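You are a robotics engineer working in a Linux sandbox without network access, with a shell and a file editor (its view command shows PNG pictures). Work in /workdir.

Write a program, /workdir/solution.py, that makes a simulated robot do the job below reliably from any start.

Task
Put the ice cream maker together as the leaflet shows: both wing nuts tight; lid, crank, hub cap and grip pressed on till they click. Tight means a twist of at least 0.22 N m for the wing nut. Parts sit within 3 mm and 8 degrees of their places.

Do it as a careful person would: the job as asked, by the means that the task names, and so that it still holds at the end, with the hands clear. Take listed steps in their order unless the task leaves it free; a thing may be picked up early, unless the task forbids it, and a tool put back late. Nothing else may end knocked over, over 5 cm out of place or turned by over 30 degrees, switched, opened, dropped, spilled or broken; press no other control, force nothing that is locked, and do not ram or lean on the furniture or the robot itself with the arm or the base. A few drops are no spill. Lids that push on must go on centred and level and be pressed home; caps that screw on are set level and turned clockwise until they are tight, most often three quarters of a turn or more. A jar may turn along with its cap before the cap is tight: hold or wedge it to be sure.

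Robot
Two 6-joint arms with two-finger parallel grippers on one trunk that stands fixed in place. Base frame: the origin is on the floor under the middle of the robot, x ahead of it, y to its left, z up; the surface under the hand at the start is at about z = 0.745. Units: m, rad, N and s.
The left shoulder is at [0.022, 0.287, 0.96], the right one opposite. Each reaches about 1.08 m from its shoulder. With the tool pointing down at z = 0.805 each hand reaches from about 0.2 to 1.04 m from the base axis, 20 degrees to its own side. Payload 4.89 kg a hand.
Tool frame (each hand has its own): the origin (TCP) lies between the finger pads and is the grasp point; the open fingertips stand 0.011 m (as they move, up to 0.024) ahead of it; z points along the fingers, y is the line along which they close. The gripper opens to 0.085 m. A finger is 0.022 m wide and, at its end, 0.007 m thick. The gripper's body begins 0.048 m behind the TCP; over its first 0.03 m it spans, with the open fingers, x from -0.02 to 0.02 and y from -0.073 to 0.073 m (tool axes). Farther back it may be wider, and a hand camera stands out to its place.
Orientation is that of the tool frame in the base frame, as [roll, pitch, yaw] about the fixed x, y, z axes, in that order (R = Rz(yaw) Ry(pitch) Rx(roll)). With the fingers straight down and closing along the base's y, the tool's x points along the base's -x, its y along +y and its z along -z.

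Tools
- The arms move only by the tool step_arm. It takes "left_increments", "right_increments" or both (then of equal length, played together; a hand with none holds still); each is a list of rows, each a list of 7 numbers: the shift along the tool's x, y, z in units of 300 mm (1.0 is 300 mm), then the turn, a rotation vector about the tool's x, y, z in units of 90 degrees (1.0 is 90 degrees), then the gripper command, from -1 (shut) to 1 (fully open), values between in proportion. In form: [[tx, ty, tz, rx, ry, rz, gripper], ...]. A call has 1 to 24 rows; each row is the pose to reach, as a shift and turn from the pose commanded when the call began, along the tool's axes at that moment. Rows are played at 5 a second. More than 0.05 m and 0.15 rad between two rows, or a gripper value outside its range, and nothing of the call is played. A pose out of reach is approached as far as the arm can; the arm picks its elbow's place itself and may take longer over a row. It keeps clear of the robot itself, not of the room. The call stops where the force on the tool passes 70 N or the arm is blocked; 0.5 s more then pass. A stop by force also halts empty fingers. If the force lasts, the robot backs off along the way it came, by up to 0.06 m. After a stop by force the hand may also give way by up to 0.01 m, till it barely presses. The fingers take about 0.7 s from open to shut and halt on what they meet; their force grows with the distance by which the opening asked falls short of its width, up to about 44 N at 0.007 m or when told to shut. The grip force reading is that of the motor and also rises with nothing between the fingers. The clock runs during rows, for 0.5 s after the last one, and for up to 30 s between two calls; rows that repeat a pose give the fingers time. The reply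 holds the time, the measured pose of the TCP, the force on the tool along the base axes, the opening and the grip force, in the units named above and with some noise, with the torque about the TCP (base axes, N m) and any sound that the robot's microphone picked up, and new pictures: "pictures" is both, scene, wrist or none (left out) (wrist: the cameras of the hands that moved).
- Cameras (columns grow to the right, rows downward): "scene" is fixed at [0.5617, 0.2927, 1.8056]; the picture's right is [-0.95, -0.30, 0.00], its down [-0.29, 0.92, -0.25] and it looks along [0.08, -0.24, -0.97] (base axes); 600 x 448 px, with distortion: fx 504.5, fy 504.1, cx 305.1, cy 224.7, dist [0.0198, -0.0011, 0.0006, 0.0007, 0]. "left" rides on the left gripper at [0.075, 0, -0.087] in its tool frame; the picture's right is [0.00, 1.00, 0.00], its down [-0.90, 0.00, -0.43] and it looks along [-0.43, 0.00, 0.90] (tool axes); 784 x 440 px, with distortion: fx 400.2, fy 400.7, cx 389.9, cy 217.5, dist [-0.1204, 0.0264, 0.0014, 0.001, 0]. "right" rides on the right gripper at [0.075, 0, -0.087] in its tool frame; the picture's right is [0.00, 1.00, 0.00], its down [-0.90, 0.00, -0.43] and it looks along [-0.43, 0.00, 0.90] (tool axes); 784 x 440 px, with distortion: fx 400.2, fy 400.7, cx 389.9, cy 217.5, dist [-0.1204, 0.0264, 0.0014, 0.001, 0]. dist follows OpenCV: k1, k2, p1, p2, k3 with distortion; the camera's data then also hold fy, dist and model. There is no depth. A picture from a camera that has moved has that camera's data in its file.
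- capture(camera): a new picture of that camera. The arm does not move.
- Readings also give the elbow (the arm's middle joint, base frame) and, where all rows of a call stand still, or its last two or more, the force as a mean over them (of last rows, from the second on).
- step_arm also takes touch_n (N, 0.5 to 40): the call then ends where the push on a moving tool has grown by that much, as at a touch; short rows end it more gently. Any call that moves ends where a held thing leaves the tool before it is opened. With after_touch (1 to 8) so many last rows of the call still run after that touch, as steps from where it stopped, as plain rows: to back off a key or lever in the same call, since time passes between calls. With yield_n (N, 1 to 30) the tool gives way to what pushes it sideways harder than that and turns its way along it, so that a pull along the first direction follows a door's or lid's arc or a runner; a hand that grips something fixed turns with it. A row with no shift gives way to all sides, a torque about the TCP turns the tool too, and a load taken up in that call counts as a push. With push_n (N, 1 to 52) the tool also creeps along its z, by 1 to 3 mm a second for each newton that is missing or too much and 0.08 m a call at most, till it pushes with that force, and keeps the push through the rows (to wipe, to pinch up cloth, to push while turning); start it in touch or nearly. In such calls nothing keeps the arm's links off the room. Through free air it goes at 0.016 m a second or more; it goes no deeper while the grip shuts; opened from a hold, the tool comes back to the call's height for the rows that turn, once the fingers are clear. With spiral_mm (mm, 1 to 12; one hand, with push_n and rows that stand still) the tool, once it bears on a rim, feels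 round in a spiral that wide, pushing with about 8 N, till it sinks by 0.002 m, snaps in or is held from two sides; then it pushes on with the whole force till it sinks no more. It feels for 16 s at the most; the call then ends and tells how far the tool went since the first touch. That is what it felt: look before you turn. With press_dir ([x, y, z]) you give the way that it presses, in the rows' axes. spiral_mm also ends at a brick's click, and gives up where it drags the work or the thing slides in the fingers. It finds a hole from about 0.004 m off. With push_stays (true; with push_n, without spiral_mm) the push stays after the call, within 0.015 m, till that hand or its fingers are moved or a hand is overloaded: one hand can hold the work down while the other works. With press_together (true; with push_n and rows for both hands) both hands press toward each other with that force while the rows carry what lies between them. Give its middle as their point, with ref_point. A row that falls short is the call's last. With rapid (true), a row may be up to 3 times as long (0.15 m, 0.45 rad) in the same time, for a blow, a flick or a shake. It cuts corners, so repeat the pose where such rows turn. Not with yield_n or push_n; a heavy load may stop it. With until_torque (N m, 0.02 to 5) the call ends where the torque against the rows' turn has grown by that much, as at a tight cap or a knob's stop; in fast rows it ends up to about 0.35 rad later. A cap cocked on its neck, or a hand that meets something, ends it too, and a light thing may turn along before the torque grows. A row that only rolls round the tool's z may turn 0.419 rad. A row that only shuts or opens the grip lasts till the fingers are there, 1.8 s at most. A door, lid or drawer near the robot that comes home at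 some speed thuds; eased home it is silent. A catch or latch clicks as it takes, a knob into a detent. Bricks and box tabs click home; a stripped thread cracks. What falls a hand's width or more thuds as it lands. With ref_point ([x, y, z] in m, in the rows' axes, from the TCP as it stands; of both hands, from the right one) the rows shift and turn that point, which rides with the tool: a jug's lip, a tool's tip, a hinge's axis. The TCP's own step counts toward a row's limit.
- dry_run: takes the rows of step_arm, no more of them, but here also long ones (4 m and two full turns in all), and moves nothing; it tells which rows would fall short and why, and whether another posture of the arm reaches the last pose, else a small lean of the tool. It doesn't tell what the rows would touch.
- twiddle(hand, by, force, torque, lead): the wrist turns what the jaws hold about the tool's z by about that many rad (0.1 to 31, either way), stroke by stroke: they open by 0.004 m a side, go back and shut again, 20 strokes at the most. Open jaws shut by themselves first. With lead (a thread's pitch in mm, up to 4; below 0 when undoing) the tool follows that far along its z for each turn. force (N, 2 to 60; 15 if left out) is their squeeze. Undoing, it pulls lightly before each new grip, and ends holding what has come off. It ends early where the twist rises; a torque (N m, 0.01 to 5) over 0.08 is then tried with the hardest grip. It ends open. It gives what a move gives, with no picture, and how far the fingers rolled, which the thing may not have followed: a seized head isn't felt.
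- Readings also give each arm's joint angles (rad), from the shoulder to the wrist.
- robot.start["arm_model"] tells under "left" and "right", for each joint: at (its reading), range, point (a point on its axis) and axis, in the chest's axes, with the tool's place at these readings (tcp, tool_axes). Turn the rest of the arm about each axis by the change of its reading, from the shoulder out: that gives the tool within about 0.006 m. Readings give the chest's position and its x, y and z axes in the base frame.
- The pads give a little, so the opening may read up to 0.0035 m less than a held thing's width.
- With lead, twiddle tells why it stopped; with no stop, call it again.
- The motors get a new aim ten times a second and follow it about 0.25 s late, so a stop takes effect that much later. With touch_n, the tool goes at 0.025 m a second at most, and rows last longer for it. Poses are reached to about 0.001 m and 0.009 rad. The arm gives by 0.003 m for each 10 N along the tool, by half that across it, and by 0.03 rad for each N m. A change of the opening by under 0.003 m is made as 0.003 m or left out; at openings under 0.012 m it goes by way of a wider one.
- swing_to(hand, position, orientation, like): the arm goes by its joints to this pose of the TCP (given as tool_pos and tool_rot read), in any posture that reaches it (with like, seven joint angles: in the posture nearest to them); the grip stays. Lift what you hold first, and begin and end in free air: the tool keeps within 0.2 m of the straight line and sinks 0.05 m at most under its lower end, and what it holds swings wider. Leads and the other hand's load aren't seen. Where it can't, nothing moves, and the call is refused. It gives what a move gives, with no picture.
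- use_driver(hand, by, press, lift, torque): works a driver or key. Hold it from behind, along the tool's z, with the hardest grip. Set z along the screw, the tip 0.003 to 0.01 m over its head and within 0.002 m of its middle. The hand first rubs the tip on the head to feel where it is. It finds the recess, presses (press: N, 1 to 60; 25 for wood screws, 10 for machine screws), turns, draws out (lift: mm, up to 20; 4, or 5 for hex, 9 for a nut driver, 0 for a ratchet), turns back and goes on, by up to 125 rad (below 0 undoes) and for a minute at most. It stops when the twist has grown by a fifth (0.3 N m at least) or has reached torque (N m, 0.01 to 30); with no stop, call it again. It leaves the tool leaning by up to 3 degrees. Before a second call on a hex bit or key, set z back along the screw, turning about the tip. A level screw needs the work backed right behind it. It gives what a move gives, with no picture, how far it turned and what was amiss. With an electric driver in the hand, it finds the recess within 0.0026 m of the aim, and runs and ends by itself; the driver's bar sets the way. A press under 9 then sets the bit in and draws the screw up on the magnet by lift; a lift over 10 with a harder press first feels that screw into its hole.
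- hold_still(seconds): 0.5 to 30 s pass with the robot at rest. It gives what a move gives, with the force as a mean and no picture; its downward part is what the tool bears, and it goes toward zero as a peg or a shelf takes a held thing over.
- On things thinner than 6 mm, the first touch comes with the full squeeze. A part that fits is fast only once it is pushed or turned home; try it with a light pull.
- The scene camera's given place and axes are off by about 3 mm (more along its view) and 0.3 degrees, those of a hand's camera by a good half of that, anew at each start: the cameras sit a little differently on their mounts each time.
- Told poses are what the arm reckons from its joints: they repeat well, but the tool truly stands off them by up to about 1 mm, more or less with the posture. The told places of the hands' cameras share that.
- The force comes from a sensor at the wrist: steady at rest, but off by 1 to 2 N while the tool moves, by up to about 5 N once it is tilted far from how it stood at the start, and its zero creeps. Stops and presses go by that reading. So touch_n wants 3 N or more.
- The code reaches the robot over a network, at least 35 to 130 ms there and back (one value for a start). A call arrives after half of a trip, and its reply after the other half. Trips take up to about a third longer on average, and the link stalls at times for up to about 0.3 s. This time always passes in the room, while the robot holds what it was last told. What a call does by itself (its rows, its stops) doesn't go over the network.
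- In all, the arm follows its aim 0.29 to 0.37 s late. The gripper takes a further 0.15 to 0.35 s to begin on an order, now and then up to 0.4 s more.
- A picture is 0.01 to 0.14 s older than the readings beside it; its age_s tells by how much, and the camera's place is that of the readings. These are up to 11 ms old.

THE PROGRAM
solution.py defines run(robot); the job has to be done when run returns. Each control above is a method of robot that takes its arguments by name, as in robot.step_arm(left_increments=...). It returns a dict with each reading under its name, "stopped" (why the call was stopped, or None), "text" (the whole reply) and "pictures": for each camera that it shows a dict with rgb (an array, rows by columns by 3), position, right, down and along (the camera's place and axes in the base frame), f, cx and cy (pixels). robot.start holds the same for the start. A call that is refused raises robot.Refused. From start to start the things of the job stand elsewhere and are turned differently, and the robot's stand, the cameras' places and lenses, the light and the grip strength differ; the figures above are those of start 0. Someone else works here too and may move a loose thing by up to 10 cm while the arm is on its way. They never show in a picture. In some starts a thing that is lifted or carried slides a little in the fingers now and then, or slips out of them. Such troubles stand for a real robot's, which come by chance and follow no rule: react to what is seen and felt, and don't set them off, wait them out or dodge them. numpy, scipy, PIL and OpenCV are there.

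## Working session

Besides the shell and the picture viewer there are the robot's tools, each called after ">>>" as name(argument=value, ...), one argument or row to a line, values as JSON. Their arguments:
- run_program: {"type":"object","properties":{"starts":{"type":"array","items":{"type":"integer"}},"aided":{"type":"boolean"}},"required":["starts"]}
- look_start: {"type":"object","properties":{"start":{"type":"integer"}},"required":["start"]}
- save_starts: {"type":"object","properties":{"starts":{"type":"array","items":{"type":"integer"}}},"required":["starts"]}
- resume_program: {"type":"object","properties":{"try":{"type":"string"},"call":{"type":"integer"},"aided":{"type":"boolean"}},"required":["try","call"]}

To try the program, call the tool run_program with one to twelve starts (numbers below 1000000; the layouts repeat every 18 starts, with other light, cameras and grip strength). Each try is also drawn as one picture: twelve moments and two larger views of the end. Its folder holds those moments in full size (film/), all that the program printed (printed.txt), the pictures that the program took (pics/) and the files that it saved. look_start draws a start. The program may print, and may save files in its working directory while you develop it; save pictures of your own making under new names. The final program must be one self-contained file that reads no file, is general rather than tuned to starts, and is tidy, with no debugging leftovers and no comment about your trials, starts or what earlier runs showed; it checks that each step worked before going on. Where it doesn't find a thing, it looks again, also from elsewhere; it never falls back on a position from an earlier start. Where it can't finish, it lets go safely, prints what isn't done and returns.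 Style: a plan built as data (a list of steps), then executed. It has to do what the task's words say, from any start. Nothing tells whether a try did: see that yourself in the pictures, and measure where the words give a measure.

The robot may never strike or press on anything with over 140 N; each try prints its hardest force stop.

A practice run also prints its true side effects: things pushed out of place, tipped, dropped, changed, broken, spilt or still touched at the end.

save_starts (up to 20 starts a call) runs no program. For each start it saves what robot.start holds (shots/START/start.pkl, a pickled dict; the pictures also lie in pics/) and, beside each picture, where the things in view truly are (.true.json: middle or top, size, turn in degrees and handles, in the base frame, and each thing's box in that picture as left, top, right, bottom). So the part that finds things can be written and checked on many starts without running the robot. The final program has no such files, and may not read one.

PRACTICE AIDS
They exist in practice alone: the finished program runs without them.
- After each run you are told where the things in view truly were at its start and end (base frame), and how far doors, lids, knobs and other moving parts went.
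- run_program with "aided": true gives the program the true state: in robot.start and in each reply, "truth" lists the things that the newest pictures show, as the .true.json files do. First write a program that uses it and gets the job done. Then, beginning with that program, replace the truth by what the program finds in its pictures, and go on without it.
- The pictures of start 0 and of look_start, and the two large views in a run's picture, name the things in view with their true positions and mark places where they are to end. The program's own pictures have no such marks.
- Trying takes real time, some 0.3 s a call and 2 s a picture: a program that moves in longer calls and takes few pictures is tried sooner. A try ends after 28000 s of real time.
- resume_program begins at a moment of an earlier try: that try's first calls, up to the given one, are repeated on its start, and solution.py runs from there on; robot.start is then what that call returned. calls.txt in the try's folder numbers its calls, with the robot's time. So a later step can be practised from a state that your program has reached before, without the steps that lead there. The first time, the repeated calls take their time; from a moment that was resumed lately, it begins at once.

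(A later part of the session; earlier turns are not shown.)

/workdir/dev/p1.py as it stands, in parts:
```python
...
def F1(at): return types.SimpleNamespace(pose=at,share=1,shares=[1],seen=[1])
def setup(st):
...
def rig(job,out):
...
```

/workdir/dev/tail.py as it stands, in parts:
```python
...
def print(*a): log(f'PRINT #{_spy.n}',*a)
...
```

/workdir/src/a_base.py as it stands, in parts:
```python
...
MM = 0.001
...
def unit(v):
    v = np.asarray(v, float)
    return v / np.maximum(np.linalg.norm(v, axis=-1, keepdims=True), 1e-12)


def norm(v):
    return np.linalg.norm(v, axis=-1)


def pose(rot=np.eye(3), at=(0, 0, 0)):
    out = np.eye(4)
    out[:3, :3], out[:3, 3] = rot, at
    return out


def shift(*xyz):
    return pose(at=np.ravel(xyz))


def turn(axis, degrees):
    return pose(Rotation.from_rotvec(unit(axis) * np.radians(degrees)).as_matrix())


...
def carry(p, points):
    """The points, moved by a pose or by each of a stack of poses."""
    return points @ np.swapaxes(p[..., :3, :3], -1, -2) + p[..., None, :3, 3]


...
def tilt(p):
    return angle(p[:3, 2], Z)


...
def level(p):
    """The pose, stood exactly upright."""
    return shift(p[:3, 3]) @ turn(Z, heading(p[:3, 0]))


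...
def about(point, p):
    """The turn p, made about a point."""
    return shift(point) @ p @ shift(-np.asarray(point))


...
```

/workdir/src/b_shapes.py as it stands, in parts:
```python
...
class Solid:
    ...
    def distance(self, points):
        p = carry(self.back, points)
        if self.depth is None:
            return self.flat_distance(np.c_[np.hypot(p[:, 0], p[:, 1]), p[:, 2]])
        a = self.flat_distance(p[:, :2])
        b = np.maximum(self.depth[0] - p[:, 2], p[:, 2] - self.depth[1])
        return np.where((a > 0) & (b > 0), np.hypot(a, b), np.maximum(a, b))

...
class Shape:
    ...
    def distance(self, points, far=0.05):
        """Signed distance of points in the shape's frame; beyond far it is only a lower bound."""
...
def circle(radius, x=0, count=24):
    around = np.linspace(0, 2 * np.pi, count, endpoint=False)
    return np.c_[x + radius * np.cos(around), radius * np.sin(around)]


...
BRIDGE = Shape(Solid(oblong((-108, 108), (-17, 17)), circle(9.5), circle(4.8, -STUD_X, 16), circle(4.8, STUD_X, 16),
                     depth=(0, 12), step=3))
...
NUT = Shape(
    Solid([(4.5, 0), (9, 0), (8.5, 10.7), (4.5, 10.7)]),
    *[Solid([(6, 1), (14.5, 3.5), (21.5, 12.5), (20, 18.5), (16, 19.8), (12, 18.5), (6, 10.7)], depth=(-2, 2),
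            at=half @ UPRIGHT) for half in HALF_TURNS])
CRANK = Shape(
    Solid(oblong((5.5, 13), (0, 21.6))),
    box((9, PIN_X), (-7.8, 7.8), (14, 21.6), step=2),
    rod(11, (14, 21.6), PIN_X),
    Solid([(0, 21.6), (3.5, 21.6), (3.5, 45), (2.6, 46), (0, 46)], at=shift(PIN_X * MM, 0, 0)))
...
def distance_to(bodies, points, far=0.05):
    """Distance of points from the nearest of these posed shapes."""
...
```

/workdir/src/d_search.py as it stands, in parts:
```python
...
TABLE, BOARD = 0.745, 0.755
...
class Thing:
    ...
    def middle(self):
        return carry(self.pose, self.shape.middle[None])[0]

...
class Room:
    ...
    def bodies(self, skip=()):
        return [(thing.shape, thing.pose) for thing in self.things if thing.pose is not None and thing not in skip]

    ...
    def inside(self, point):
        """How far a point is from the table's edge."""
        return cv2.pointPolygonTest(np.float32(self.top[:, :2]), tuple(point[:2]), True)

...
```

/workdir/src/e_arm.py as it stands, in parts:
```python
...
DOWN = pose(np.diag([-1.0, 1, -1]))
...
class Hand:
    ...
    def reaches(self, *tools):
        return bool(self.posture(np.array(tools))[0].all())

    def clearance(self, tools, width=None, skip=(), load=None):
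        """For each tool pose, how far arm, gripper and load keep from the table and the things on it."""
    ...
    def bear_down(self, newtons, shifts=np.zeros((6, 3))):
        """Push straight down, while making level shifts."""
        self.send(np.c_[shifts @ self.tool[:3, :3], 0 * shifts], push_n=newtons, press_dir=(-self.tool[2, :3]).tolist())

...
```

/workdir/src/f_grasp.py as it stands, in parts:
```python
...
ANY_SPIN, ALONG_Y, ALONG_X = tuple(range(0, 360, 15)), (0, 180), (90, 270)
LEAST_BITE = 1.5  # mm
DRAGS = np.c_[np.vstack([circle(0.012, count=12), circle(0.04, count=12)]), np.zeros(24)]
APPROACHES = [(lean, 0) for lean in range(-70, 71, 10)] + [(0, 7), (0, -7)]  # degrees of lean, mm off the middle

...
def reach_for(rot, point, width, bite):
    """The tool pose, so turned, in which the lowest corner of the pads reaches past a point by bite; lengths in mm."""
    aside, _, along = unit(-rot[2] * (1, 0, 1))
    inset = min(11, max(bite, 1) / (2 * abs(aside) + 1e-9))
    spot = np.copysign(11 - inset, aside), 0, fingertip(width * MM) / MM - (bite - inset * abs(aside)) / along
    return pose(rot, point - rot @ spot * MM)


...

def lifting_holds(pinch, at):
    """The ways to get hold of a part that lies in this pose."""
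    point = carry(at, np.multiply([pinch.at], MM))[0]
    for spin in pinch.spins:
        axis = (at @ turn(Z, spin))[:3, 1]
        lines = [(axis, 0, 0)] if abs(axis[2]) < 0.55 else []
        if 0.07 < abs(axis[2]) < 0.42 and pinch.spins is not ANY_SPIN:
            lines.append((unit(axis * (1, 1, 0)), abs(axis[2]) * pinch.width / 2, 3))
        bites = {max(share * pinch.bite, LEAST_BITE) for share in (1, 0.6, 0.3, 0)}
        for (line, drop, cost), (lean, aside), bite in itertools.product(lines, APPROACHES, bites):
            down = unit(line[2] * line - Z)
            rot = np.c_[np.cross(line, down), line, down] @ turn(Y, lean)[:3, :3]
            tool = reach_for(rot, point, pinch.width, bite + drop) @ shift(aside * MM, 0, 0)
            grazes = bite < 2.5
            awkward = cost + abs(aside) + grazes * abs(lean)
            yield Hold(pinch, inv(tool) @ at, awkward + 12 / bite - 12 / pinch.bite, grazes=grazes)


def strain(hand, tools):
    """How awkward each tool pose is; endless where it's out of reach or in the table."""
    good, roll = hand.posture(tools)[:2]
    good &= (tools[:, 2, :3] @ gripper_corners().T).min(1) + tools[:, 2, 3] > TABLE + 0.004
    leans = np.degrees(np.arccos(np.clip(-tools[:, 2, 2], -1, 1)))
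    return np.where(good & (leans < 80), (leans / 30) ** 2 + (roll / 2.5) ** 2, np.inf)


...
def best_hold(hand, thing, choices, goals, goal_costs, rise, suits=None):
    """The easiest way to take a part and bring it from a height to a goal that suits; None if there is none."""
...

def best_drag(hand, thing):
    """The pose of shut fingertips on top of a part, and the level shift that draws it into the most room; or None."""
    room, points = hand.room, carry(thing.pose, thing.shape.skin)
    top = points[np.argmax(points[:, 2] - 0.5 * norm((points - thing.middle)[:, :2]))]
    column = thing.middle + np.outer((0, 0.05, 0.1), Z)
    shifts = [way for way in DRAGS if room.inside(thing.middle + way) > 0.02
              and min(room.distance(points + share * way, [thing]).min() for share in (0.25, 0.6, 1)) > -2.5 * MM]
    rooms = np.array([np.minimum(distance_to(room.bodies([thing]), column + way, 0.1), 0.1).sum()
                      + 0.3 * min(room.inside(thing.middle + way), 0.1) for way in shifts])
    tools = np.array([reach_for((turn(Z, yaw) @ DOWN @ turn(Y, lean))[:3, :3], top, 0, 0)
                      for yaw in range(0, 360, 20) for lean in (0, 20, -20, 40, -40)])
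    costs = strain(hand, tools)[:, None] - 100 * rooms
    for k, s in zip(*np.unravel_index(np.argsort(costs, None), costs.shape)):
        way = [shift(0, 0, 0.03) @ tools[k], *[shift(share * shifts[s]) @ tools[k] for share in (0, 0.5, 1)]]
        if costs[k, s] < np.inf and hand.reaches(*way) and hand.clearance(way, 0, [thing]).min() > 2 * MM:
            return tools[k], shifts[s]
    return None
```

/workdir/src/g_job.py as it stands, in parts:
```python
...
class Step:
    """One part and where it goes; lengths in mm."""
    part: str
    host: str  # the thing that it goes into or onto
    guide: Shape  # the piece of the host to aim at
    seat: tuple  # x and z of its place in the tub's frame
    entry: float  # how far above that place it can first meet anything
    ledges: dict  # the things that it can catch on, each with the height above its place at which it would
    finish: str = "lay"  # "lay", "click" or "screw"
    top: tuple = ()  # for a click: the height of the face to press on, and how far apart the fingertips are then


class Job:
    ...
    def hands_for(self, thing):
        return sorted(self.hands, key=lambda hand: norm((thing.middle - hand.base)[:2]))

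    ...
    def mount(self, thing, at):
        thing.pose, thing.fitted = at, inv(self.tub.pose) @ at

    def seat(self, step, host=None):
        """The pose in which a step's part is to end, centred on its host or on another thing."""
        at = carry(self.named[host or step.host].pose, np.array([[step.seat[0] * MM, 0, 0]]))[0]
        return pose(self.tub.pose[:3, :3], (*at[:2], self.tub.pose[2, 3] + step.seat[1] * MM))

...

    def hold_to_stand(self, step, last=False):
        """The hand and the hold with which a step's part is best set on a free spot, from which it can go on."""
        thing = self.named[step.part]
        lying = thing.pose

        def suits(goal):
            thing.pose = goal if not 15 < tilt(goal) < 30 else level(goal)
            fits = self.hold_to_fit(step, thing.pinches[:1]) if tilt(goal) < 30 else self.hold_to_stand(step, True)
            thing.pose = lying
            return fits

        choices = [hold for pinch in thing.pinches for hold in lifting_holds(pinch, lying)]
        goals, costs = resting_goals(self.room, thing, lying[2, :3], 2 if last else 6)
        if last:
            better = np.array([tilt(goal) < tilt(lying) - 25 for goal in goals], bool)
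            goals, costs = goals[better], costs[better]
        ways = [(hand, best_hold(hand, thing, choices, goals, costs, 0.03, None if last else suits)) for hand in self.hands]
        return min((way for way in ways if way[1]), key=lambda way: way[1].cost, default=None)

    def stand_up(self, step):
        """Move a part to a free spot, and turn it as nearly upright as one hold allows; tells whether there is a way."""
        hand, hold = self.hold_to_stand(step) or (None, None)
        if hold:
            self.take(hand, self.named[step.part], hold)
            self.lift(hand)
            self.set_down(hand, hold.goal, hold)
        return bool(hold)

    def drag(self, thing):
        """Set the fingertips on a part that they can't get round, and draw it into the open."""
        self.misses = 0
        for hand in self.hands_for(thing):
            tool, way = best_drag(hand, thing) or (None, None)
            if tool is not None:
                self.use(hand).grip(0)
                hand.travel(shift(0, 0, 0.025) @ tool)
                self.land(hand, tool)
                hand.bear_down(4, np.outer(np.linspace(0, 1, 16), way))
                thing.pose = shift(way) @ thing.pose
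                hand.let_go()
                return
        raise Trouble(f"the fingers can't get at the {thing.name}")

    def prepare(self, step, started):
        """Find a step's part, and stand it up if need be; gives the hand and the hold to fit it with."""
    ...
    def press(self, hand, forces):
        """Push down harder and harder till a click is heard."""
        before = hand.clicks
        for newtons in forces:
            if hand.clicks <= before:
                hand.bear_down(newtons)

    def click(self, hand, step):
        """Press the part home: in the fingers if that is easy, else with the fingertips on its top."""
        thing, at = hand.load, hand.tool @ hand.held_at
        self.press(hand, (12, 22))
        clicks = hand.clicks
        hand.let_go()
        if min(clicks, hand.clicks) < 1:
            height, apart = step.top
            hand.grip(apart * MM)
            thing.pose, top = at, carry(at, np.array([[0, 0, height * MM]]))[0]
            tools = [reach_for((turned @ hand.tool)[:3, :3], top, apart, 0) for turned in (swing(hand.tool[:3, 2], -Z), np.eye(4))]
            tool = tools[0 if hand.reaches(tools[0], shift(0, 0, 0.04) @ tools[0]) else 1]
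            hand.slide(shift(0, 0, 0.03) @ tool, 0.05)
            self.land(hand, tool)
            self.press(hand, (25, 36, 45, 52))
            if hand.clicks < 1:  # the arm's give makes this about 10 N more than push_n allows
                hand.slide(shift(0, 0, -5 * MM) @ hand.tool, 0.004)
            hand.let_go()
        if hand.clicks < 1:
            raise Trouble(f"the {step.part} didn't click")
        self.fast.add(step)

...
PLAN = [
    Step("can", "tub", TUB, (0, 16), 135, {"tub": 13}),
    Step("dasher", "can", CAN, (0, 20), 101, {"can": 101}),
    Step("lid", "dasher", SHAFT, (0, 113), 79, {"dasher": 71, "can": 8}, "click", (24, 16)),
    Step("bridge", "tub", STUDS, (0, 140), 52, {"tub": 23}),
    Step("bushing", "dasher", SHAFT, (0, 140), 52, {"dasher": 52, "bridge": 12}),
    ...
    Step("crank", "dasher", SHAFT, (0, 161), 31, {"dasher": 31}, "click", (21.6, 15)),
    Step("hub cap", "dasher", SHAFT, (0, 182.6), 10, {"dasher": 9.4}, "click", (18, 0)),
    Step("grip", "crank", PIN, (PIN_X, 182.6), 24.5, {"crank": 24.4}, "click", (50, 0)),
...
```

```bash
cd /workdir; awk '/STEP second wing/{f=1} /STEP crank/{f=0} f' runs/028_start128/log.txt | grep -E "STEP|^survey|sight|^ tub|stroke|PRINT|take|tighten|examine|ledge" | sed -E 's/seen=\[[^]]*\]//; s/^(survey #[0-9]+).*(tub=.*true=[^ ]+).*/\1 \2/' | cut -c1-165; grep -B12 "PRINT #453" runs/028_start128/log.txt | cut -c1-200
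```

```text
STEP second wing nut t=658.0 #348
 tub #362 share=0.57 [54.4 61.  56.9]  moved [0.1 0.5 0.5] 0.30
 sight #362 tub share=0.53 [57.3 40.8 66.2]  moved [0.4 0.1 0. ] c=[767.3   3.1 826.4] yaw=-111 tilt=0.0 ERR=[0.3 1.1 0.4] true yaw=-111.0 tilt=0
 take #362 left second wing nut (0, 0, 6.5) open=42 cost=0.6 lean 0->0 tilt 0->0 [801.1  90.  896.4]
 tub #373 share=0.60 [60.1]  moved [-0.4 -0.4 -0.2] 0.07
 ledge #379 11 calls=2 off=[-0.   0.3] h=7.7
 stroke #383 p=[802.6  91.  904. ] M=0.00 F=[2.1 1.4 2.5] w=17.6 False
 stroke #391 p=[801.5  90.5 903.2] M=0.03 F=[-0.3  0.7  2. ] w=43.2 False
 stroke #397 p=[801.9  90.7 902.7] M=0.01 F=[-0.3  0.4 -1.1] w=43.2 False
 stroke #406 p=[802.2  91.9 901.8] M=0.02 F=[ 0.9 -0.5 -1.2] w=43.2 False
 stroke #411 p=[801.5  91.2 901.6] M=0.03 F=[-0.5  1.2 -0.7] w=43.2 False
 stroke #418 p=[801.4  91.8 900.7] M=0.03 F=[ 0.4  0.5 -1.1] w=42.8 False
 stroke #423 p=[801.8  91.9 900.2] M=0.00 F=[ 0.7 -0.2 -1. ] w=42.8 False
 stroke #428 p=[801.4  92.  900.2] M=-0.01 F=[ 1.6 -0.5 -2.1] w=42.8 False
 stroke #435 p=[801.6  92.3 899. ] M=0.03 F=[ 0.4  0.3 -0.9] w=42.8 False
 stroke #440 p=[801.2  92.3 898.7] M=0.00 F=[ 0.4  0.1 -1.3] w=42.8 False
 stroke #446 p=[801.5  92.5 897.6] M=-0.02 F=[ 0.   0.4 -0.8] w=42.8 False
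PRINT #453 second wing nut: the second wing nut slipped out of the fingers
STEP second wing nut t=901.4 #456
 tub #460 share=0.09 [10.1  8.1]  moved [1.6 0.2 1.2] -2.67
 tub #485 share=0.10 [11.8 10.4  6.6  0.   0.   0.  11.3 10.3  4.6  0.   0.   3.5]  moved [2.2 2.5 0.5] 0.71
survey #485 tub=[787.8  44.7 825.9] yaw=-110 true=[-111.0]
 tub #490 share=0.55 [55.3 55. ]  moved [-0.8  0.5  0.7] -0.05
 sight #490 tub share=0.65 [57.6 70.8]  moved [ 0.3 -0.1  0. ] c=[787.4  45.2 826.6] yaw=-111 tilt=0.0 ERR=[0.4 1.2 0.6] true yaw=-111.0 tilt=0
 examine #490 share=0.56 [54.7 56.5]  off [0.  0.1 0.6] c=[820.4 133.4 907.5] yaw=-147 tilt=0.7 ERR=[0.4 1.4 0.5] true yaw=-148.0 tilt=0
 take #490 left second wing nut (0, 0, 13) open=67 cost=0.1 lean 1->0 tilt 1->0 [820.3 133.2 897.1]
 tighten #503 [0.13, 0.11, 0.22, 0.28, 0.36] True
 stroke #503 p=[820.5 133.6 896.9] M=0.36 F=[-0.7 -0.2  0.6] w=43.2 True
 tub #510 share=0.55 [52.8 56.9]  moved [-0.6  0.1  0. ] 0.14
 sight #510 tub share=0.68 [66.5 69. ]  moved [ 0.4 -0.  -0. ] c=[787.1  45.3 826.6] yaw=-110 tilt=0.0 ERR=[0.1 0.3 0.6] true yaw=-110.0 tilt=0
 examine #510 share=0.53 [51.4 55.3]  off [-0.1  0.2  0.3] c=[819.8 133.6 907.3] yaw=154 tilt=0.3 ERR=[-0.2  0.6  0.3] true yaw=154.0 tilt=0
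   #440 t=866.4 l n=12 p=[801.   92.3 930. ] F=[0.4, 0.1, -1.3] Mz=0.01 w=42.8 {'until_torque': 0.1}  
 stroke #440 p=[801.2  92.3 898.7] M=0.00 F=[ 0.4  0.1 -1.3] w=42.8 False
   #441 t=867.8 l n=1 p=[801.   92.3 930. ] F=[0.3, 0.0, -1.6] Mz=-0.01 w=58.4   
   #444 t=873.6 l n=1 p=[801.2  92.4 929.5] F=[0.8, 0.4, -0.9] Mz=0.02 w=42.8   
   #445 t=877.1 l n=13 p=[801.3  92.5 929.2] F=[0.5, 0.3, -0.9] Mz=0.0 w=42.8 {'until_torque': 0.1}  
   #446 t=881.2 l n=12 p=[801.4  92.5 928.9] F=[0.0, 0.4, -0.8] Mz=-0.03 w=42.8 {'until_torque': 0.1}  
 stroke #446 p=[801.5  92.5 897.6] M=-0.02 F=[ 0.   0.4 -0.8] w=42.8 False
   #447 t=883.4 l n=1 p=[801.4  92.5 929.2] F=[0.1, 0.4, -1.1] Mz=-0.01 w=58.0   
   #449 t=887.9 l n=1 p=[801.5  92.4 929.5] F=[0.4, 0.4, -1.1] Mz=-0.01 w=42.8   
   #450 t=892.1 l n=13 p=[801.4  92.2 929.2] F=[1.0, 0.2, -0.9] Mz=0.04 w=42.8 {'until_torque': 0.1}  
   #451 t=894.1 l n=12 p=[801.2  92.2 928.8] F=[0.7, 0.2, -1.2] Mz=-0.12 w=41.6 {'until_torque': 0.1} the torque grew by the amount asked; the 
   #453 t=896.4 l n=3 p=[801.   92.3 928.9] F=[0.7, -0.1, -1.0] Mz=-0.01 w=31.2  the held thing left the tool; the comman 
PRINT #453 second wing nut: the second wing nut slipped out of the fingers
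```

```bash
cd /workdir; cat > /tmp/e4.py <<'E'
def sub(f,a,b):
    s=open(f).read(); assert s.count(a)==1,(f,a,s.count(a)); open(f,'w').write(s.replace(a,b))
G='src/g_job.py'; A='src/e_arm.py'; F='src/f_grasp.py'
sub(F,'''DRAGS = np.c_[np.vstack([circle(0.012, count=12), circle(0.04, count=12)]), np.zeros(24)]
''','''DRAGS = np.c_[np.vstack([circle(far, count=12) for far in (0.012, 0.03, 0.06)]), np.zeros(36)]
''')
sub(F,'''def lifting_holds(pinch, at):
    """The ways to get hold of a part that lies in this pose."""
''','''def lifting_holds(pinch, at, skewed=False):
    """The ways to get hold of a part that lies in this pose; skewed, those that close on it a little aslant."""
''')
sub(F,'''        lines = [(axis, 0, 0)] if abs(axis[2]) < 0.55 else []
        if 0.07 < abs(axis[2]) < 0.42 and pinch.spins is not ANY_SPIN:
            lines.append((unit(axis * (1, 1, 0)), abs(axis[2]) * pinch.width / 2, 3))
''','''        lines = [(axis, 0, 0)] if abs(axis[2]) < 0.55 and not skewed else []
        if 0.07 < abs(axis[2]) < 0.42 and pinch.spins is not ANY_SPIN and not skewed:
            lines.append((unit(axis * (1, 1, 0)), abs(axis[2]) * pinch.width / 2, 3))
        if abs(axis[2]) < 0.42 and pinch.spins is not ANY_SPIN and skewed:
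            lines = [(unit(axis + rise * Z), abs(rise) * pinch.width / 2, 10) for rise in (0.2, -0.2)]
''')
s=open(F).read(); i=s.index('def best_drag')
s=s[:i]+'''def drags(hands, thing):
    """The level shifts by which a part can be drawn, and their costs: the better it can be taken then, the less."""
    room, lying, points = hands[0].room, thing.pose, carry(thing.pose, thing.shape.skin)
    shifts = [way for way in DRAGS if room.inside(thing.middle + way) > 0.02
              and min(room.distance(points + share * way, [thing]).min() for share in (0.2, 0.4, 0.7, 1)) > -2.5 * MM]
    choices = [hold for pinch in thing.pinches for skewed in (False, True)
               for hold in lifting_holds(pinch, lying, skewed) if not hold.grazes or thing.shape is NUT]
    costs = []
    for way in shifts:
        thing.pose = shift(way) @ lying
        holds = [best_hold(hand, thing, choices, thing.pose[None], 0, 0.03) for hand in hands]
        column = thing.middle + np.outer((0, 0.05, 0.1), Z)
        space = np.minimum(distance_to(room.bodies([thing]), column, 0.1), 0.1).sum() + 0.3 * min(room.inside(column[0]), 0.1)
        stretch = max(0, min(norm((column[0] - hand.base)[:2]) for hand in hands) - 0.86)
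        costs.append(min([60] + [hold.cost for hold in holds if hold]) - 100 * space + 400 * stretch)
    thing.pose = lying
    return shifts, np.array(costs)


def best_drag(hand, thing, shifts, shift_costs):
    """The pose of shut fingertips on top of a part, and the best of these shifts that they can make; or None."""
    points = carry(thing.pose, thing.shape.skin)
    top = points[np.argmax(points[:, 2] - 0.5 * norm((points - thing.middle)[:, :2]))]
    tools = np.array([reach_for((turn(Z, yaw) @ DOWN @ turn(Y, lean))[:3, :3], top, 0, 0)
                      for yaw in range(0, 360, 20) for lean in (0, 20, -20, 40, -40, 55, -55)])
    costs = strain(hand, tools)[:, None] + shift_costs
    for k, s in zip(*np.unravel_index(np.argsort(costs, None), costs.shape)):
        way = [shift(0, 0, 0.03) @ tools[k], *[shift(share * shifts[s]) @ tools[k] for share in (0, 0.5, 1)]]
        if costs[k, s] < np.inf and hand.reaches(*way) and hand.clearance(way, 0, [thing]).min() > 2 * MM:
            return tools[k], shifts[s]
    return None
'''
open(F,'w').write(s)
sub(G,'''    def hold_to_stand(self, step, last=False):
''','''    def hold_to_stand(self, step, last=False, skewed=False):
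''')
sub(G,"for hold in lifting_holds(pinch, lying)]","for hold in lifting_holds(pinch, lying, skewed)]")
sub(G,"self.hold_to_stand(step) or (None, None)","self.hold_to_stand(step) or self.hold_to_stand(step, skewed=True) or (None, None)")
sub(G,'''        """Set the fingertips on a part that they can't get round, and draw it into the open."""
        self.misses = 0
        for hand in self.hands_for(thing):
            tool, way = best_drag(hand, thing) or (None, None)
''','''        """Set the fingertips on a part that they can't get round, and draw it to where they can."""
        self.misses, choices = 0, drags(self.hands, thing)
        for hand in self.hands_for(thing):
            tool, way = best_drag(hand, thing, *choices) or (None, None)
''')
sub(G,'''                hand.bear_down(4, np.outer(np.linspace(0, 1, 16), way))
''','''                hand.bear_down(5, np.outer(np.clip(np.linspace(-0.4, 1.1, 24), 0, 1), way))
''')
sub(G,'''    top: tuple = ()  # for a click: the height of the face to press on, and how far apart the fingertips are then
''','''    top: tuple = ()  # for a click: the height of the face to press on, and how far apart the fingertips are then
    pushes: tuple = (12, 22)  # for a click: the forces in N to try while the part is still in the fingers
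''')
sub(G,"self.press(hand, (12, 22))","self.press(hand, step.pushes)")
sub(G,'''{"dasher": 9.4}, "click", (18, 0)),''','''{"dasher": 9.4}, "click", (18, 0), (8,)),''')
E
python /tmp/e4.py; dev/build.sh
cat > dev/p7.py <<'E'
"""move one part at a time by up to 10 cm to a flat place, and see whether the plan still finds a way"""
from p1 import *
import lib
lib.refine=lambda shape,at,*a,**k: F1(at)
def go(st,step_i,place):
    job=setup(st); out=[]; rig(job,out)
    for s in PLAN[:step_i]: job.mount(job.named[s.part],job.seat(s))
    step=PLAN[step_i]; thing=job.named[step.part]
    if place(job,thing) is False: return None
    where=thing.middle; t0=time.time()
    for attempt in range(2):
        try: job.prepare(step,False); break
        except Trouble as e: out.append(f'!!{e}')
    return f"L{st%18} {step.part} at {np.round(where[:2]*1000)} {time.time()-t0:.0f}s "+' '.join(out)
def lay(job,thing,xy,yaw):
    at=thing.pose
    if thing.shape is BRIDGE or thing.shape is not CRANK and tilt(at)<25: at=level(at)
    if thing.shape is CRANK and tilt(at)<25: at=level(at)@turn(Y,12)
    at=about(carry(at,thing.shape.middle[None])[0],turn(Z,yaw))@at
    at=shift(*(xy-carry(at,thing.shape.middle[None])[0][:2]),0)@at
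    pts=carry(at,thing.shape.hull)
    for floor in (TABLE,BOARD):
        cand=shift(0,0,floor-pts[:,2].min())@at; P=carry(cand,thing.shape.skin)
        if job.room.distance(P,[thing]).min()>-1e-4 and (floor==TABLE or job.room.distance(np.r_[xy,BOARD+0.001][None],[thing])[0]<0.002) and job.room.inside(np.r_[xy,0])>0.02:
            thing.pose=cand; return True
    return False
if __name__=='__main__':
  if sys.argv[1]=='b':
    for xy in ((0.951,-0.1),(1.021,-0.079),(0.935,-0.14),(0.98,0.05)):
        print(go(27,3,lambda j,t:lay(j,t,np.array(xy),0)),flush=True)
  else:
    for st in map(int,sys.argv[1:]):
        rng=np.random.default_rng(st+int(os.environ.get('SEED',0)))
        for i in range(10):
            for _ in range(30):
                a=rng.uniform(0,6.3); r=rng.uniform(0.05,0.1); yaw=rng.uniform(-25,25)
                res=go(st,i,lambda j,t:lay(j,t,t.middle[:2]+r*np.array([np.cos(a),np.sin(a)]),yaw))
                if res: print(res,flush=True); break
E
cd dev; OMP_NUM_THREADS=1 python p7.py b
```

```text
2160 solution.py
L9 bridge at [ 951. -100.] 0s 
None
L9 bridge at [ 935. -140.] 6s rbri(0>25 L0>25 o24 c73) lbri(25>0 L32>20 o16 c9)
L9 bridge at [980.  50.] 1s lbri(0>0 L15>15 o24 c19)
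```

```bash
cd /workdir; ls; ls dev src runs | head -120; wc -l src/*
```

```text
data
dev
montage.py
pics
runs
shots
solution.py
src
start0
v
dev:
a1.py
bd.py
build.sh
c1.py
c2.py
c3.py
cal2.py
clicks.py
collect.py
collect2.py
e1.py
e2.py
e3.py
e4.py
e5.py
e6.py
e7.py
exlib.py
exlib2.py
fake.py
g1.py
g2.py
g3.py
lab.py
lf.py
lib.py
m1.py
m2.py
meas.py
p1.py
p2.py
p3.py
p4.py
p5.py
p6.py
p7.py
par.sh
rs.py
s1.py
s2.py
sheet.py
show.py
slips.py
t1.py
t2.py
t3.py
t4.py
t5.py
tail.py
tune.py
x_screw.py
x_servo.py
x_strip.py

runs:
002_start16
004_start15
005_start2
006_start10
007_start10
008_start5
009_start5
010_start5
011_start24
011_start25
011_start26
011_start27
012_start18
012_start19
012_start20
012_start21
012_start22
012_start23
012_start24
012_start25
012_start26
012_start27
012_start28
012_start29
013_start30
013_start31
013_start32
013_start33
013_start34
013_start35
014_start36
014_start37
014_start38
014_start39
014_start40
014_start41
014_start42
014_start43
014_start44
015_start45
015_start46
015_start47
015_start48
015_start49
015_start50
015_start51
015_start52
015_start53
016_start55
016_start59
016_start64
016_start66
017_start55
017_start64
018_start55
018_start57
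018_start59
018_start64
018_start66
018_start71
019_start55
019_start56
019_start59
019_start64
   109 src/a_base.py
   263 src/b_shapes.py
   260 src/c_vision.py
   316 src/d_search.py
   364 src/e_arm.py
   210 src/f_grasp.py
   638 src/g_job.py
  2160 total
```

```bash
cd /workdir; cat src/f_grasp.py; cat dev/p7.py; cat dev/par.sh; cat dev/build.sh
```

```text
# ---------------------------------------------------------------- ways to hold a part

ANY_SPIN, ALONG_Y, ALONG_X = tuple(range(0, 360, 15)), (0, 180), (90, 270)
LEAST_BITE = 1.5  # mm
DRAGS = np.c_[np.vstack([circle(far, count=12) for far in (0.012, 0.03, 0.06)]), np.zeros(36)]
APPROACHES = [(lean, 0) for lean in range(-70, 71, 10)] + [(0, 7), (0, -7)]  # degrees of lean, mm off the middle


@dataclass
class Pinch:
    """A place on a part, in mm in its own frame, at which the fingers can take it."""
    at: tuple
    width: float
    bite: float  # how far the fingertips reach past it
    spins: tuple = ANY_SPIN  # degrees about the part's z from its y to the line along which they close
    leans: tuple = (0,)  # degrees about that line by which the tool may lean while the part is fitted


@dataclass
class Hold:
    """One way to hold a part."""
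    pinch: Pinch
    at: np.ndarray  # the part's pose in the tool frame
    cost: float
    opening: float = WIDE_OPEN
    goal: np.ndarray = None  # the pose that the part is carried to
    grazes: bool = False  # whether the fingertips must go right down to the surface under them


def reach_for(rot, point, width, bite):
    """The tool pose, so turned, in which the lowest corner of the pads reaches past a point by bite; lengths in mm."""
    aside, _, along = unit(-rot[2] * (1, 0, 1))
    inset = min(11, max(bite, 1) / (2 * abs(aside) + 1e-9))
    spot = np.copysign(11 - inset, aside), 0, fingertip(width * MM) / MM - (bite - inset * abs(aside)) / along
    return pose(rot, point - rot @ spot * MM)


def fitting_holds(pinch):
    """The ways to hold a part from above while it is fitted."""
    for spin, lean, share in itertools.product(pinch.spins, pinch.leans, (1, 0.65)[:1 + (pinch.bite > 7)]):
        tool = (shift(np.multiply(pinch.at, MM)) @ turn(Z, spin) @ DOWN @ turn(Y, lean)
                @ shift(0, 0, share * pinch.bite * MM - fingertip(pinch.width * MM)))
        yield Hold(pinch, inv(tool), 6 * (1 - share))


def lifting_holds(pinch, at, skewed=False):
    """The ways to get hold of a part that lies in this pose; skewed, those that close on it a little aslant."""
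    point = carry(at, np.multiply([pinch.at], MM))[0]
    for spin in pinch.spins:
        axis = (at @ turn(Z, spin))[:3, 1]
        lines = [(axis, 0, 0)] if abs(axis[2]) < 0.55 and not skewed else []
        if 0.07 < abs(axis[2]) < 0.42 and pinch.spins is not ANY_SPIN and not skewed:
            lines.append((unit(axis * (1, 1, 0)), abs(axis[2]) * pinch.width / 2, 3))
        if abs(axis[2]) < 0.42 and pinch.spins is not ANY_SPIN and skewed:
            lines = [(unit(axis + rise * Z), abs(rise) * pinch.width / 2, 10) for rise in (0.2, -0.2)]
        bites = {max(share * pinch.bite, LEAST_BITE) for share in (1, 0.6, 0.3, 0)}
        for (line, drop, cost), (lean, aside), bite in itertools.product(lines, APPROACHES, bites):
            down = unit(line[2] * line - Z)
            rot = np.c_[np.cross(line, down), line, down] @ turn(Y, lean)[:3, :3]
            tool = reach_for(rot, point, pinch.width, bite + drop) @ shift(aside * MM, 0, 0)
            grazes = bite < 2.5
            awkward = cost + abs(aside) + grazes * abs(lean)
            yield Hold(pinch, inv(tool) @ at, awkward + 12 / bite - 12 / pinch.bite, grazes=grazes)


def strain(hand, tools):
    """How awkward each tool pose is; endless where it's out of reach or in the table."""
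    good, roll = hand.posture(tools)[:2]
    good &= (tools[:, 2, :3] @ gripper_corners().T).min(1) + tools[:, 2, 3] > TABLE + 0.004
    leans = np.degrees(np.arccos(np.clip(-tools[:, 2, 2], -1, 1)))
    return np.where(good & (leans < 80), (leans / 30) ** 2 + (roll / 2.5) ** 2, np.inf)


@functools.lru_cache(maxsize=None)
def gripper_corners():
    return corners_of(np.vstack([PALM.hull, HOUSING.hull]))


@functools.lru_cache(maxsize=None)
def finger_corners(width_mm):
    return np.vstack([carry(at, shape.hull) for shape, at in fingers(min(width_mm * MM, WIDE_OPEN))])


def crowding(clearance):
    return np.inf if clearance < 0.3 * MM else max(0, 5 - clearance / MM) * 0.8


def grips_well(shape, hold):
    """Whether the pads, as they close, meet the part at the hold's width and well inside their edges."""
    width, points = hold.pinch.width, carry(hold.at, shape.skin) / MM
    x, y, z = points[np.abs(points[:, 1]) < width / 2 + 12].T
    inside = np.minimum(11 - np.abs(x), fingertip(width * MM) / MM - z)
    met, well = y[inside > -1], y[inside > LEAST_BITE]
    return len(well) > 0 and np.ptp(met) < width + 2.5 and np.ptp(well) > max(np.ptp(met), width) - 2.5


def room_to_take(hand, thing, hold):
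    """Set the opening with which the fingers come down best round a part, and tell what that costs."""
    tool, width = thing.pose @ inv(hold.at), hold.pinch.width * MM
    way = [tool @ shift(0, 0, -back) for back in (0.003, 0.015, 0.03, 0.05)]
    room = hand.clearance([tool], width, [thing])[0] + hold.grazes * 0.8 * MM
    if not hand.reaches(*way, shift(0, 0, 0.04) @ tool) or room < 0.3 * MM or not grips_well(thing.shape, hold):
        return np.inf
    best = np.inf
    for spare, cost in ((24, 0), (16, 0.3), (10, 1), (6, 2), (4, 5)):
        opening = min(width + spare * MM, WIDE_OPEN)
        cost += crowding(hand.clearance(way, opening).min())
        if cost < best:
            best, hold.opening = cost, opening
        if best < 1:
            break
    return best


def best_hold(hand, thing, choices, goals, goal_costs, rise, suits=None):
    """The easiest way to take a part and bring it from a height to a goal that suits; None if there is none."""
    taking = strain(hand, np.reshape([thing.pose @ inv(hold.at) for hold in choices], (-1, 4, 4)))
    taking += [hold.cost for hold in choices]
    choices, taking = [hold for hold, cost in zip(choices, taking) if cost < np.inf], taking[taking < np.inf]
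    if not choices or not len(goals):
        return None
    tools = goals[None] @ np.array([inv(hold.at) for hold in choices])[:, None]
    placing = np.maximum(*[strain(hand, (shift(0, 0, up) @ tools).reshape(-1, 4, 4)) for up in (0, rise)])
    costs = taking[:, None] + placing.reshape(len(choices), -1) + goal_costs
    tips = np.array([finger_corners(hold.pinch.width + 12) for hold in choices])
    floors = (goals[:, 2, :3] @ thing.shape.hull.T).min(1) + goals[:, 2, 3]
    costs[(tools[..., 2, :3] @ tips.transpose(0, 2, 1)).min(2) + tools[..., 2, 3] < np.minimum(floors, BOARD) - 4 * MM] = np.inf
    taken, placed, suited = set(), set(), set()
    for _ in range(1500):
        k, g = np.unravel_index(np.argmin(costs), costs.shape)
        if np.isinf(costs[k, g]):
            break
        if k not in taken:
            taken.add(k)
            costs[k] += room_to_take(hand, thing, choices[k])
        elif (k, g) not in placed:
            placed.add((k, g))
            way = [shift(0, 0, up) @ tools[k, g] for up in (0.004, 0.015, 0.03)]
            opening = min(choices[k].pinch.width * MM + 0.012, WIDE_OPEN)
            costs[k, g] += crowding(hand.clearance(way, opening, [thing]).min())
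        elif suits and g not in suited:
            suited.add(g)
            costs[:, g] += 0 if suits(goals[g]) else 50
        else:
            return replace(choices[k], goal=goals[g], cost=costs[k, g])
    return None


def resting_goals(room, thing, up, count=6):
    """Poses on free, flat spots in which to set a part down, and their costs: the more upright, the better.

    up is the direction in the part's frame that points up now.
    """
    shape, lean = thing.shape, angle(up, Z)
    spots = room.free_spots(thing, min(shape.radius, 0.035) + 0.03)
    costs = 8 * norm(spots - thing.middle) + 8 * norm(spots[:, :2] - (0.68, np.sign(thing.middle[1]) * 0.25))
    chosen = []
    for k in np.argsort(costs):
        if len(chosen) < count and all(norm(spots[k] - spots[other]) > 0.07 for other in chosen):
            chosen.append(k)
    goals, goal_costs = [], []
    halfway = [(129 if shape is NUT else 90, 30)] if lean > 115 else []
    axis = X if thing.alike and lean > 165 else np.cross(Z, up) + 1e-9 * X
    for target, cost in [(0, 0), (25, 15), *halfway, (lean, 60)]:
        leaning = swing(turn(axis, target)[:3, 2], Z)
        if shape is CRANK and target == 0:
            leaning = turn(Y, 12)
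        points = carry(leaning, shape.hull)
        leaning = shift(-np.r_[carry(leaning, shape.middle[None])[0, :2], points[:, 2].min()]) @ leaning
        for k, yaw in itertools.product(chosen, range(0, 360, 30)):
            goal = shift(spots[k]) @ turn(Z, yaw) @ leaning
            if room.is_flat(carry(goal, shape.hull) * (1, 1, 0) + spots[k] * Z, thing):
                goals.append(goal)
                goal_costs.append(cost + costs[k])
    return np.array(goals), np.array(goal_costs)


def drags(hands, thing):
    """The level shifts by which a part can be drawn, and their costs: the better it can be taken then, the less."""
    room, lying, points = hands[0].room, thing.pose, carry(thing.pose, thing.shape.skin)
    shifts = [way for way in DRAGS if room.inside(thing.middle + way) > 0.02
              and min(room.distance(points + share * way, [thing]).min() for share in (0.2, 0.4, 0.7, 1)) > -2.5 * MM]
    choices = [hold for pinch in thing.pinches for skewed in (False, True)
               for hold in lifting_holds(pinch, lying, skewed) if not hold.grazes or thing.shape is NUT]
    costs = []
    for way in shifts:
        thing.pose = shift(way) @ lying
        holds = [best_hold(hand, thing, choices, thing.pose[None], 0, 0.03) for hand in hands]
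        column = thing.middle + np.outer((0, 0.05, 0.1), Z)
        space = np.minimum(distance_to(room.bodies([thing]), column, 0.1), 0.1).sum() + 0.3 * min(room.inside(column[0]), 0.1)
        stretch = max(0, min(norm((column[0] - hand.base)[:2]) for hand in hands) - 0.86)
        costs.append(min([60] + [hold.cost for hold in holds if hold]) - 100 * space + 400 * stretch)
    thing.pose = lying
    return shifts, np.array(costs)


def best_drag(hand, thing, shifts, shift_costs):
    """The pose of shut fingertips on top of a part, and the best of these shifts that they can make; or None."""
    points = carry(thing.pose, thing.shape.skin)
    top = points[np.argmax(points[:, 2] - 0.5 * norm((points - thing.middle)[:, :2]))]
    tools = np.array([reach_for((turn(Z, yaw) @ DOWN @ turn(Y, lean))[:3, :3], top, 0, 0)
                      for yaw in range(0, 360, 20) for lean in (0, 20, -20, 40, -40, 55, -55)])
    costs = strain(hand, tools)[:, None] + shift_costs
    for k, s in zip(*np.unravel_index(np.argsort(costs, None), costs.shape)):
        way = [shift(0, 0, 0.03) @ tools[k], *[shift(share * shifts[s]) @ tools[k] for share in (0, 0.5, 1)]]
        if costs[k, s] < np.inf and hand.reaches(*way) and hand.clearance(way, 0, [thing]).min() > 2 * MM:
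            return tools[k], shifts[s]
    return None
"""move one part at a time by up to 10 cm to a flat place, and see whether the plan still finds a way"""
from p1 import *
import lib
lib.refine=lambda shape,at,*a,**k: F1(at)
def go(st,step_i,place):
    job=setup(st); out=[]; rig(job,out)
    for s in PLAN[:step_i]: job.mount(job.named[s.part],job.seat(s))
    step=PLAN[step_i]; thing=job.named[step.part]
    if place(job,thing) is False: return None
    where=thing.middle; t0=time.time()
    for attempt in range(2):
        try: job.prepare(step,False); break
        except Trouble as e: out.append(f'!!{e}')
    return f"L{st%18} {step.part} at {np.round(where[:2]*1000)} {time.time()-t0:.0f}s "+' '.join(out)
def lay(job,thing,xy,yaw):
    at=thing.pose
    if thing.shape is BRIDGE or thing.shape is not CRANK and tilt(at)<25: at=level(at)
    if thing.shape is CRANK and tilt(at)<25: at=level(at)@turn(Y,12)
    at=about(carry(at,thing.shape.middle[None])[0],turn(Z,yaw))@at
    at=shift(*(xy-carry(at,thing.shape.middle[None])[0][:2]),0)@at
    pts=carry(at,thing.shape.hull)
    for floor in (TABLE,BOARD):
        cand=shift(0,0,floor-pts[:,2].min())@at; P=carry(cand,thing.shape.skin)
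        if job.room.distance(P,[thing]).min()>-1e-4 and (floor==TABLE or job.room.distance(np.r_[xy,BOARD+0.001][None],[thing])[0]<0.002) and job.room.inside(np.r_[xy,0])>0.02:
            thing.pose=cand; return True
    return False
if __name__=='__main__':
  if sys.argv[1]=='b':
    for xy in ((0.951,-0.1),(1.021,-0.079),(0.935,-0.14),(0.98,0.05)):
        print(go(27,3,lambda j,t:lay(j,t,np.array(xy),0)),flush=True)
  else:
    for st in map(int,sys.argv[1:]):
        rng=np.random.default_rng(st+int(os.environ.get('SEED',0)))
        for i in range(10):
            for _ in range(30):
                a=rng.uniform(0,6.3); r=rng.uniform(0.05,0.1); yaw=rng.uniform(-25,25)
                res=go(st,i,lambda j,t:lay(j,t,t.middle[:2]+r*np.array([np.cos(a),np.sin(a)]),yaw))
                if res: print(res,flush=True); break
#!/bin/bash
export OMP_NUM_THREADS=1 OPENBLAS_NUM_THREADS=1
(python $1 18 19 20 21 22 23 24 25 26 > /tmp/o1 2>&1 &  python $1 27 28 29 30 31 32 33 34 35 > /tmp/o2 2>&1; wait); cat /tmp/o1 /tmp/o2
#!/bin/bash
cd /workdir; cat src/[a-z]_*.py "$@" > solution.py; python -c "import ast;ast.parse(open('solution.py').read())" && wc -l solution.py
```

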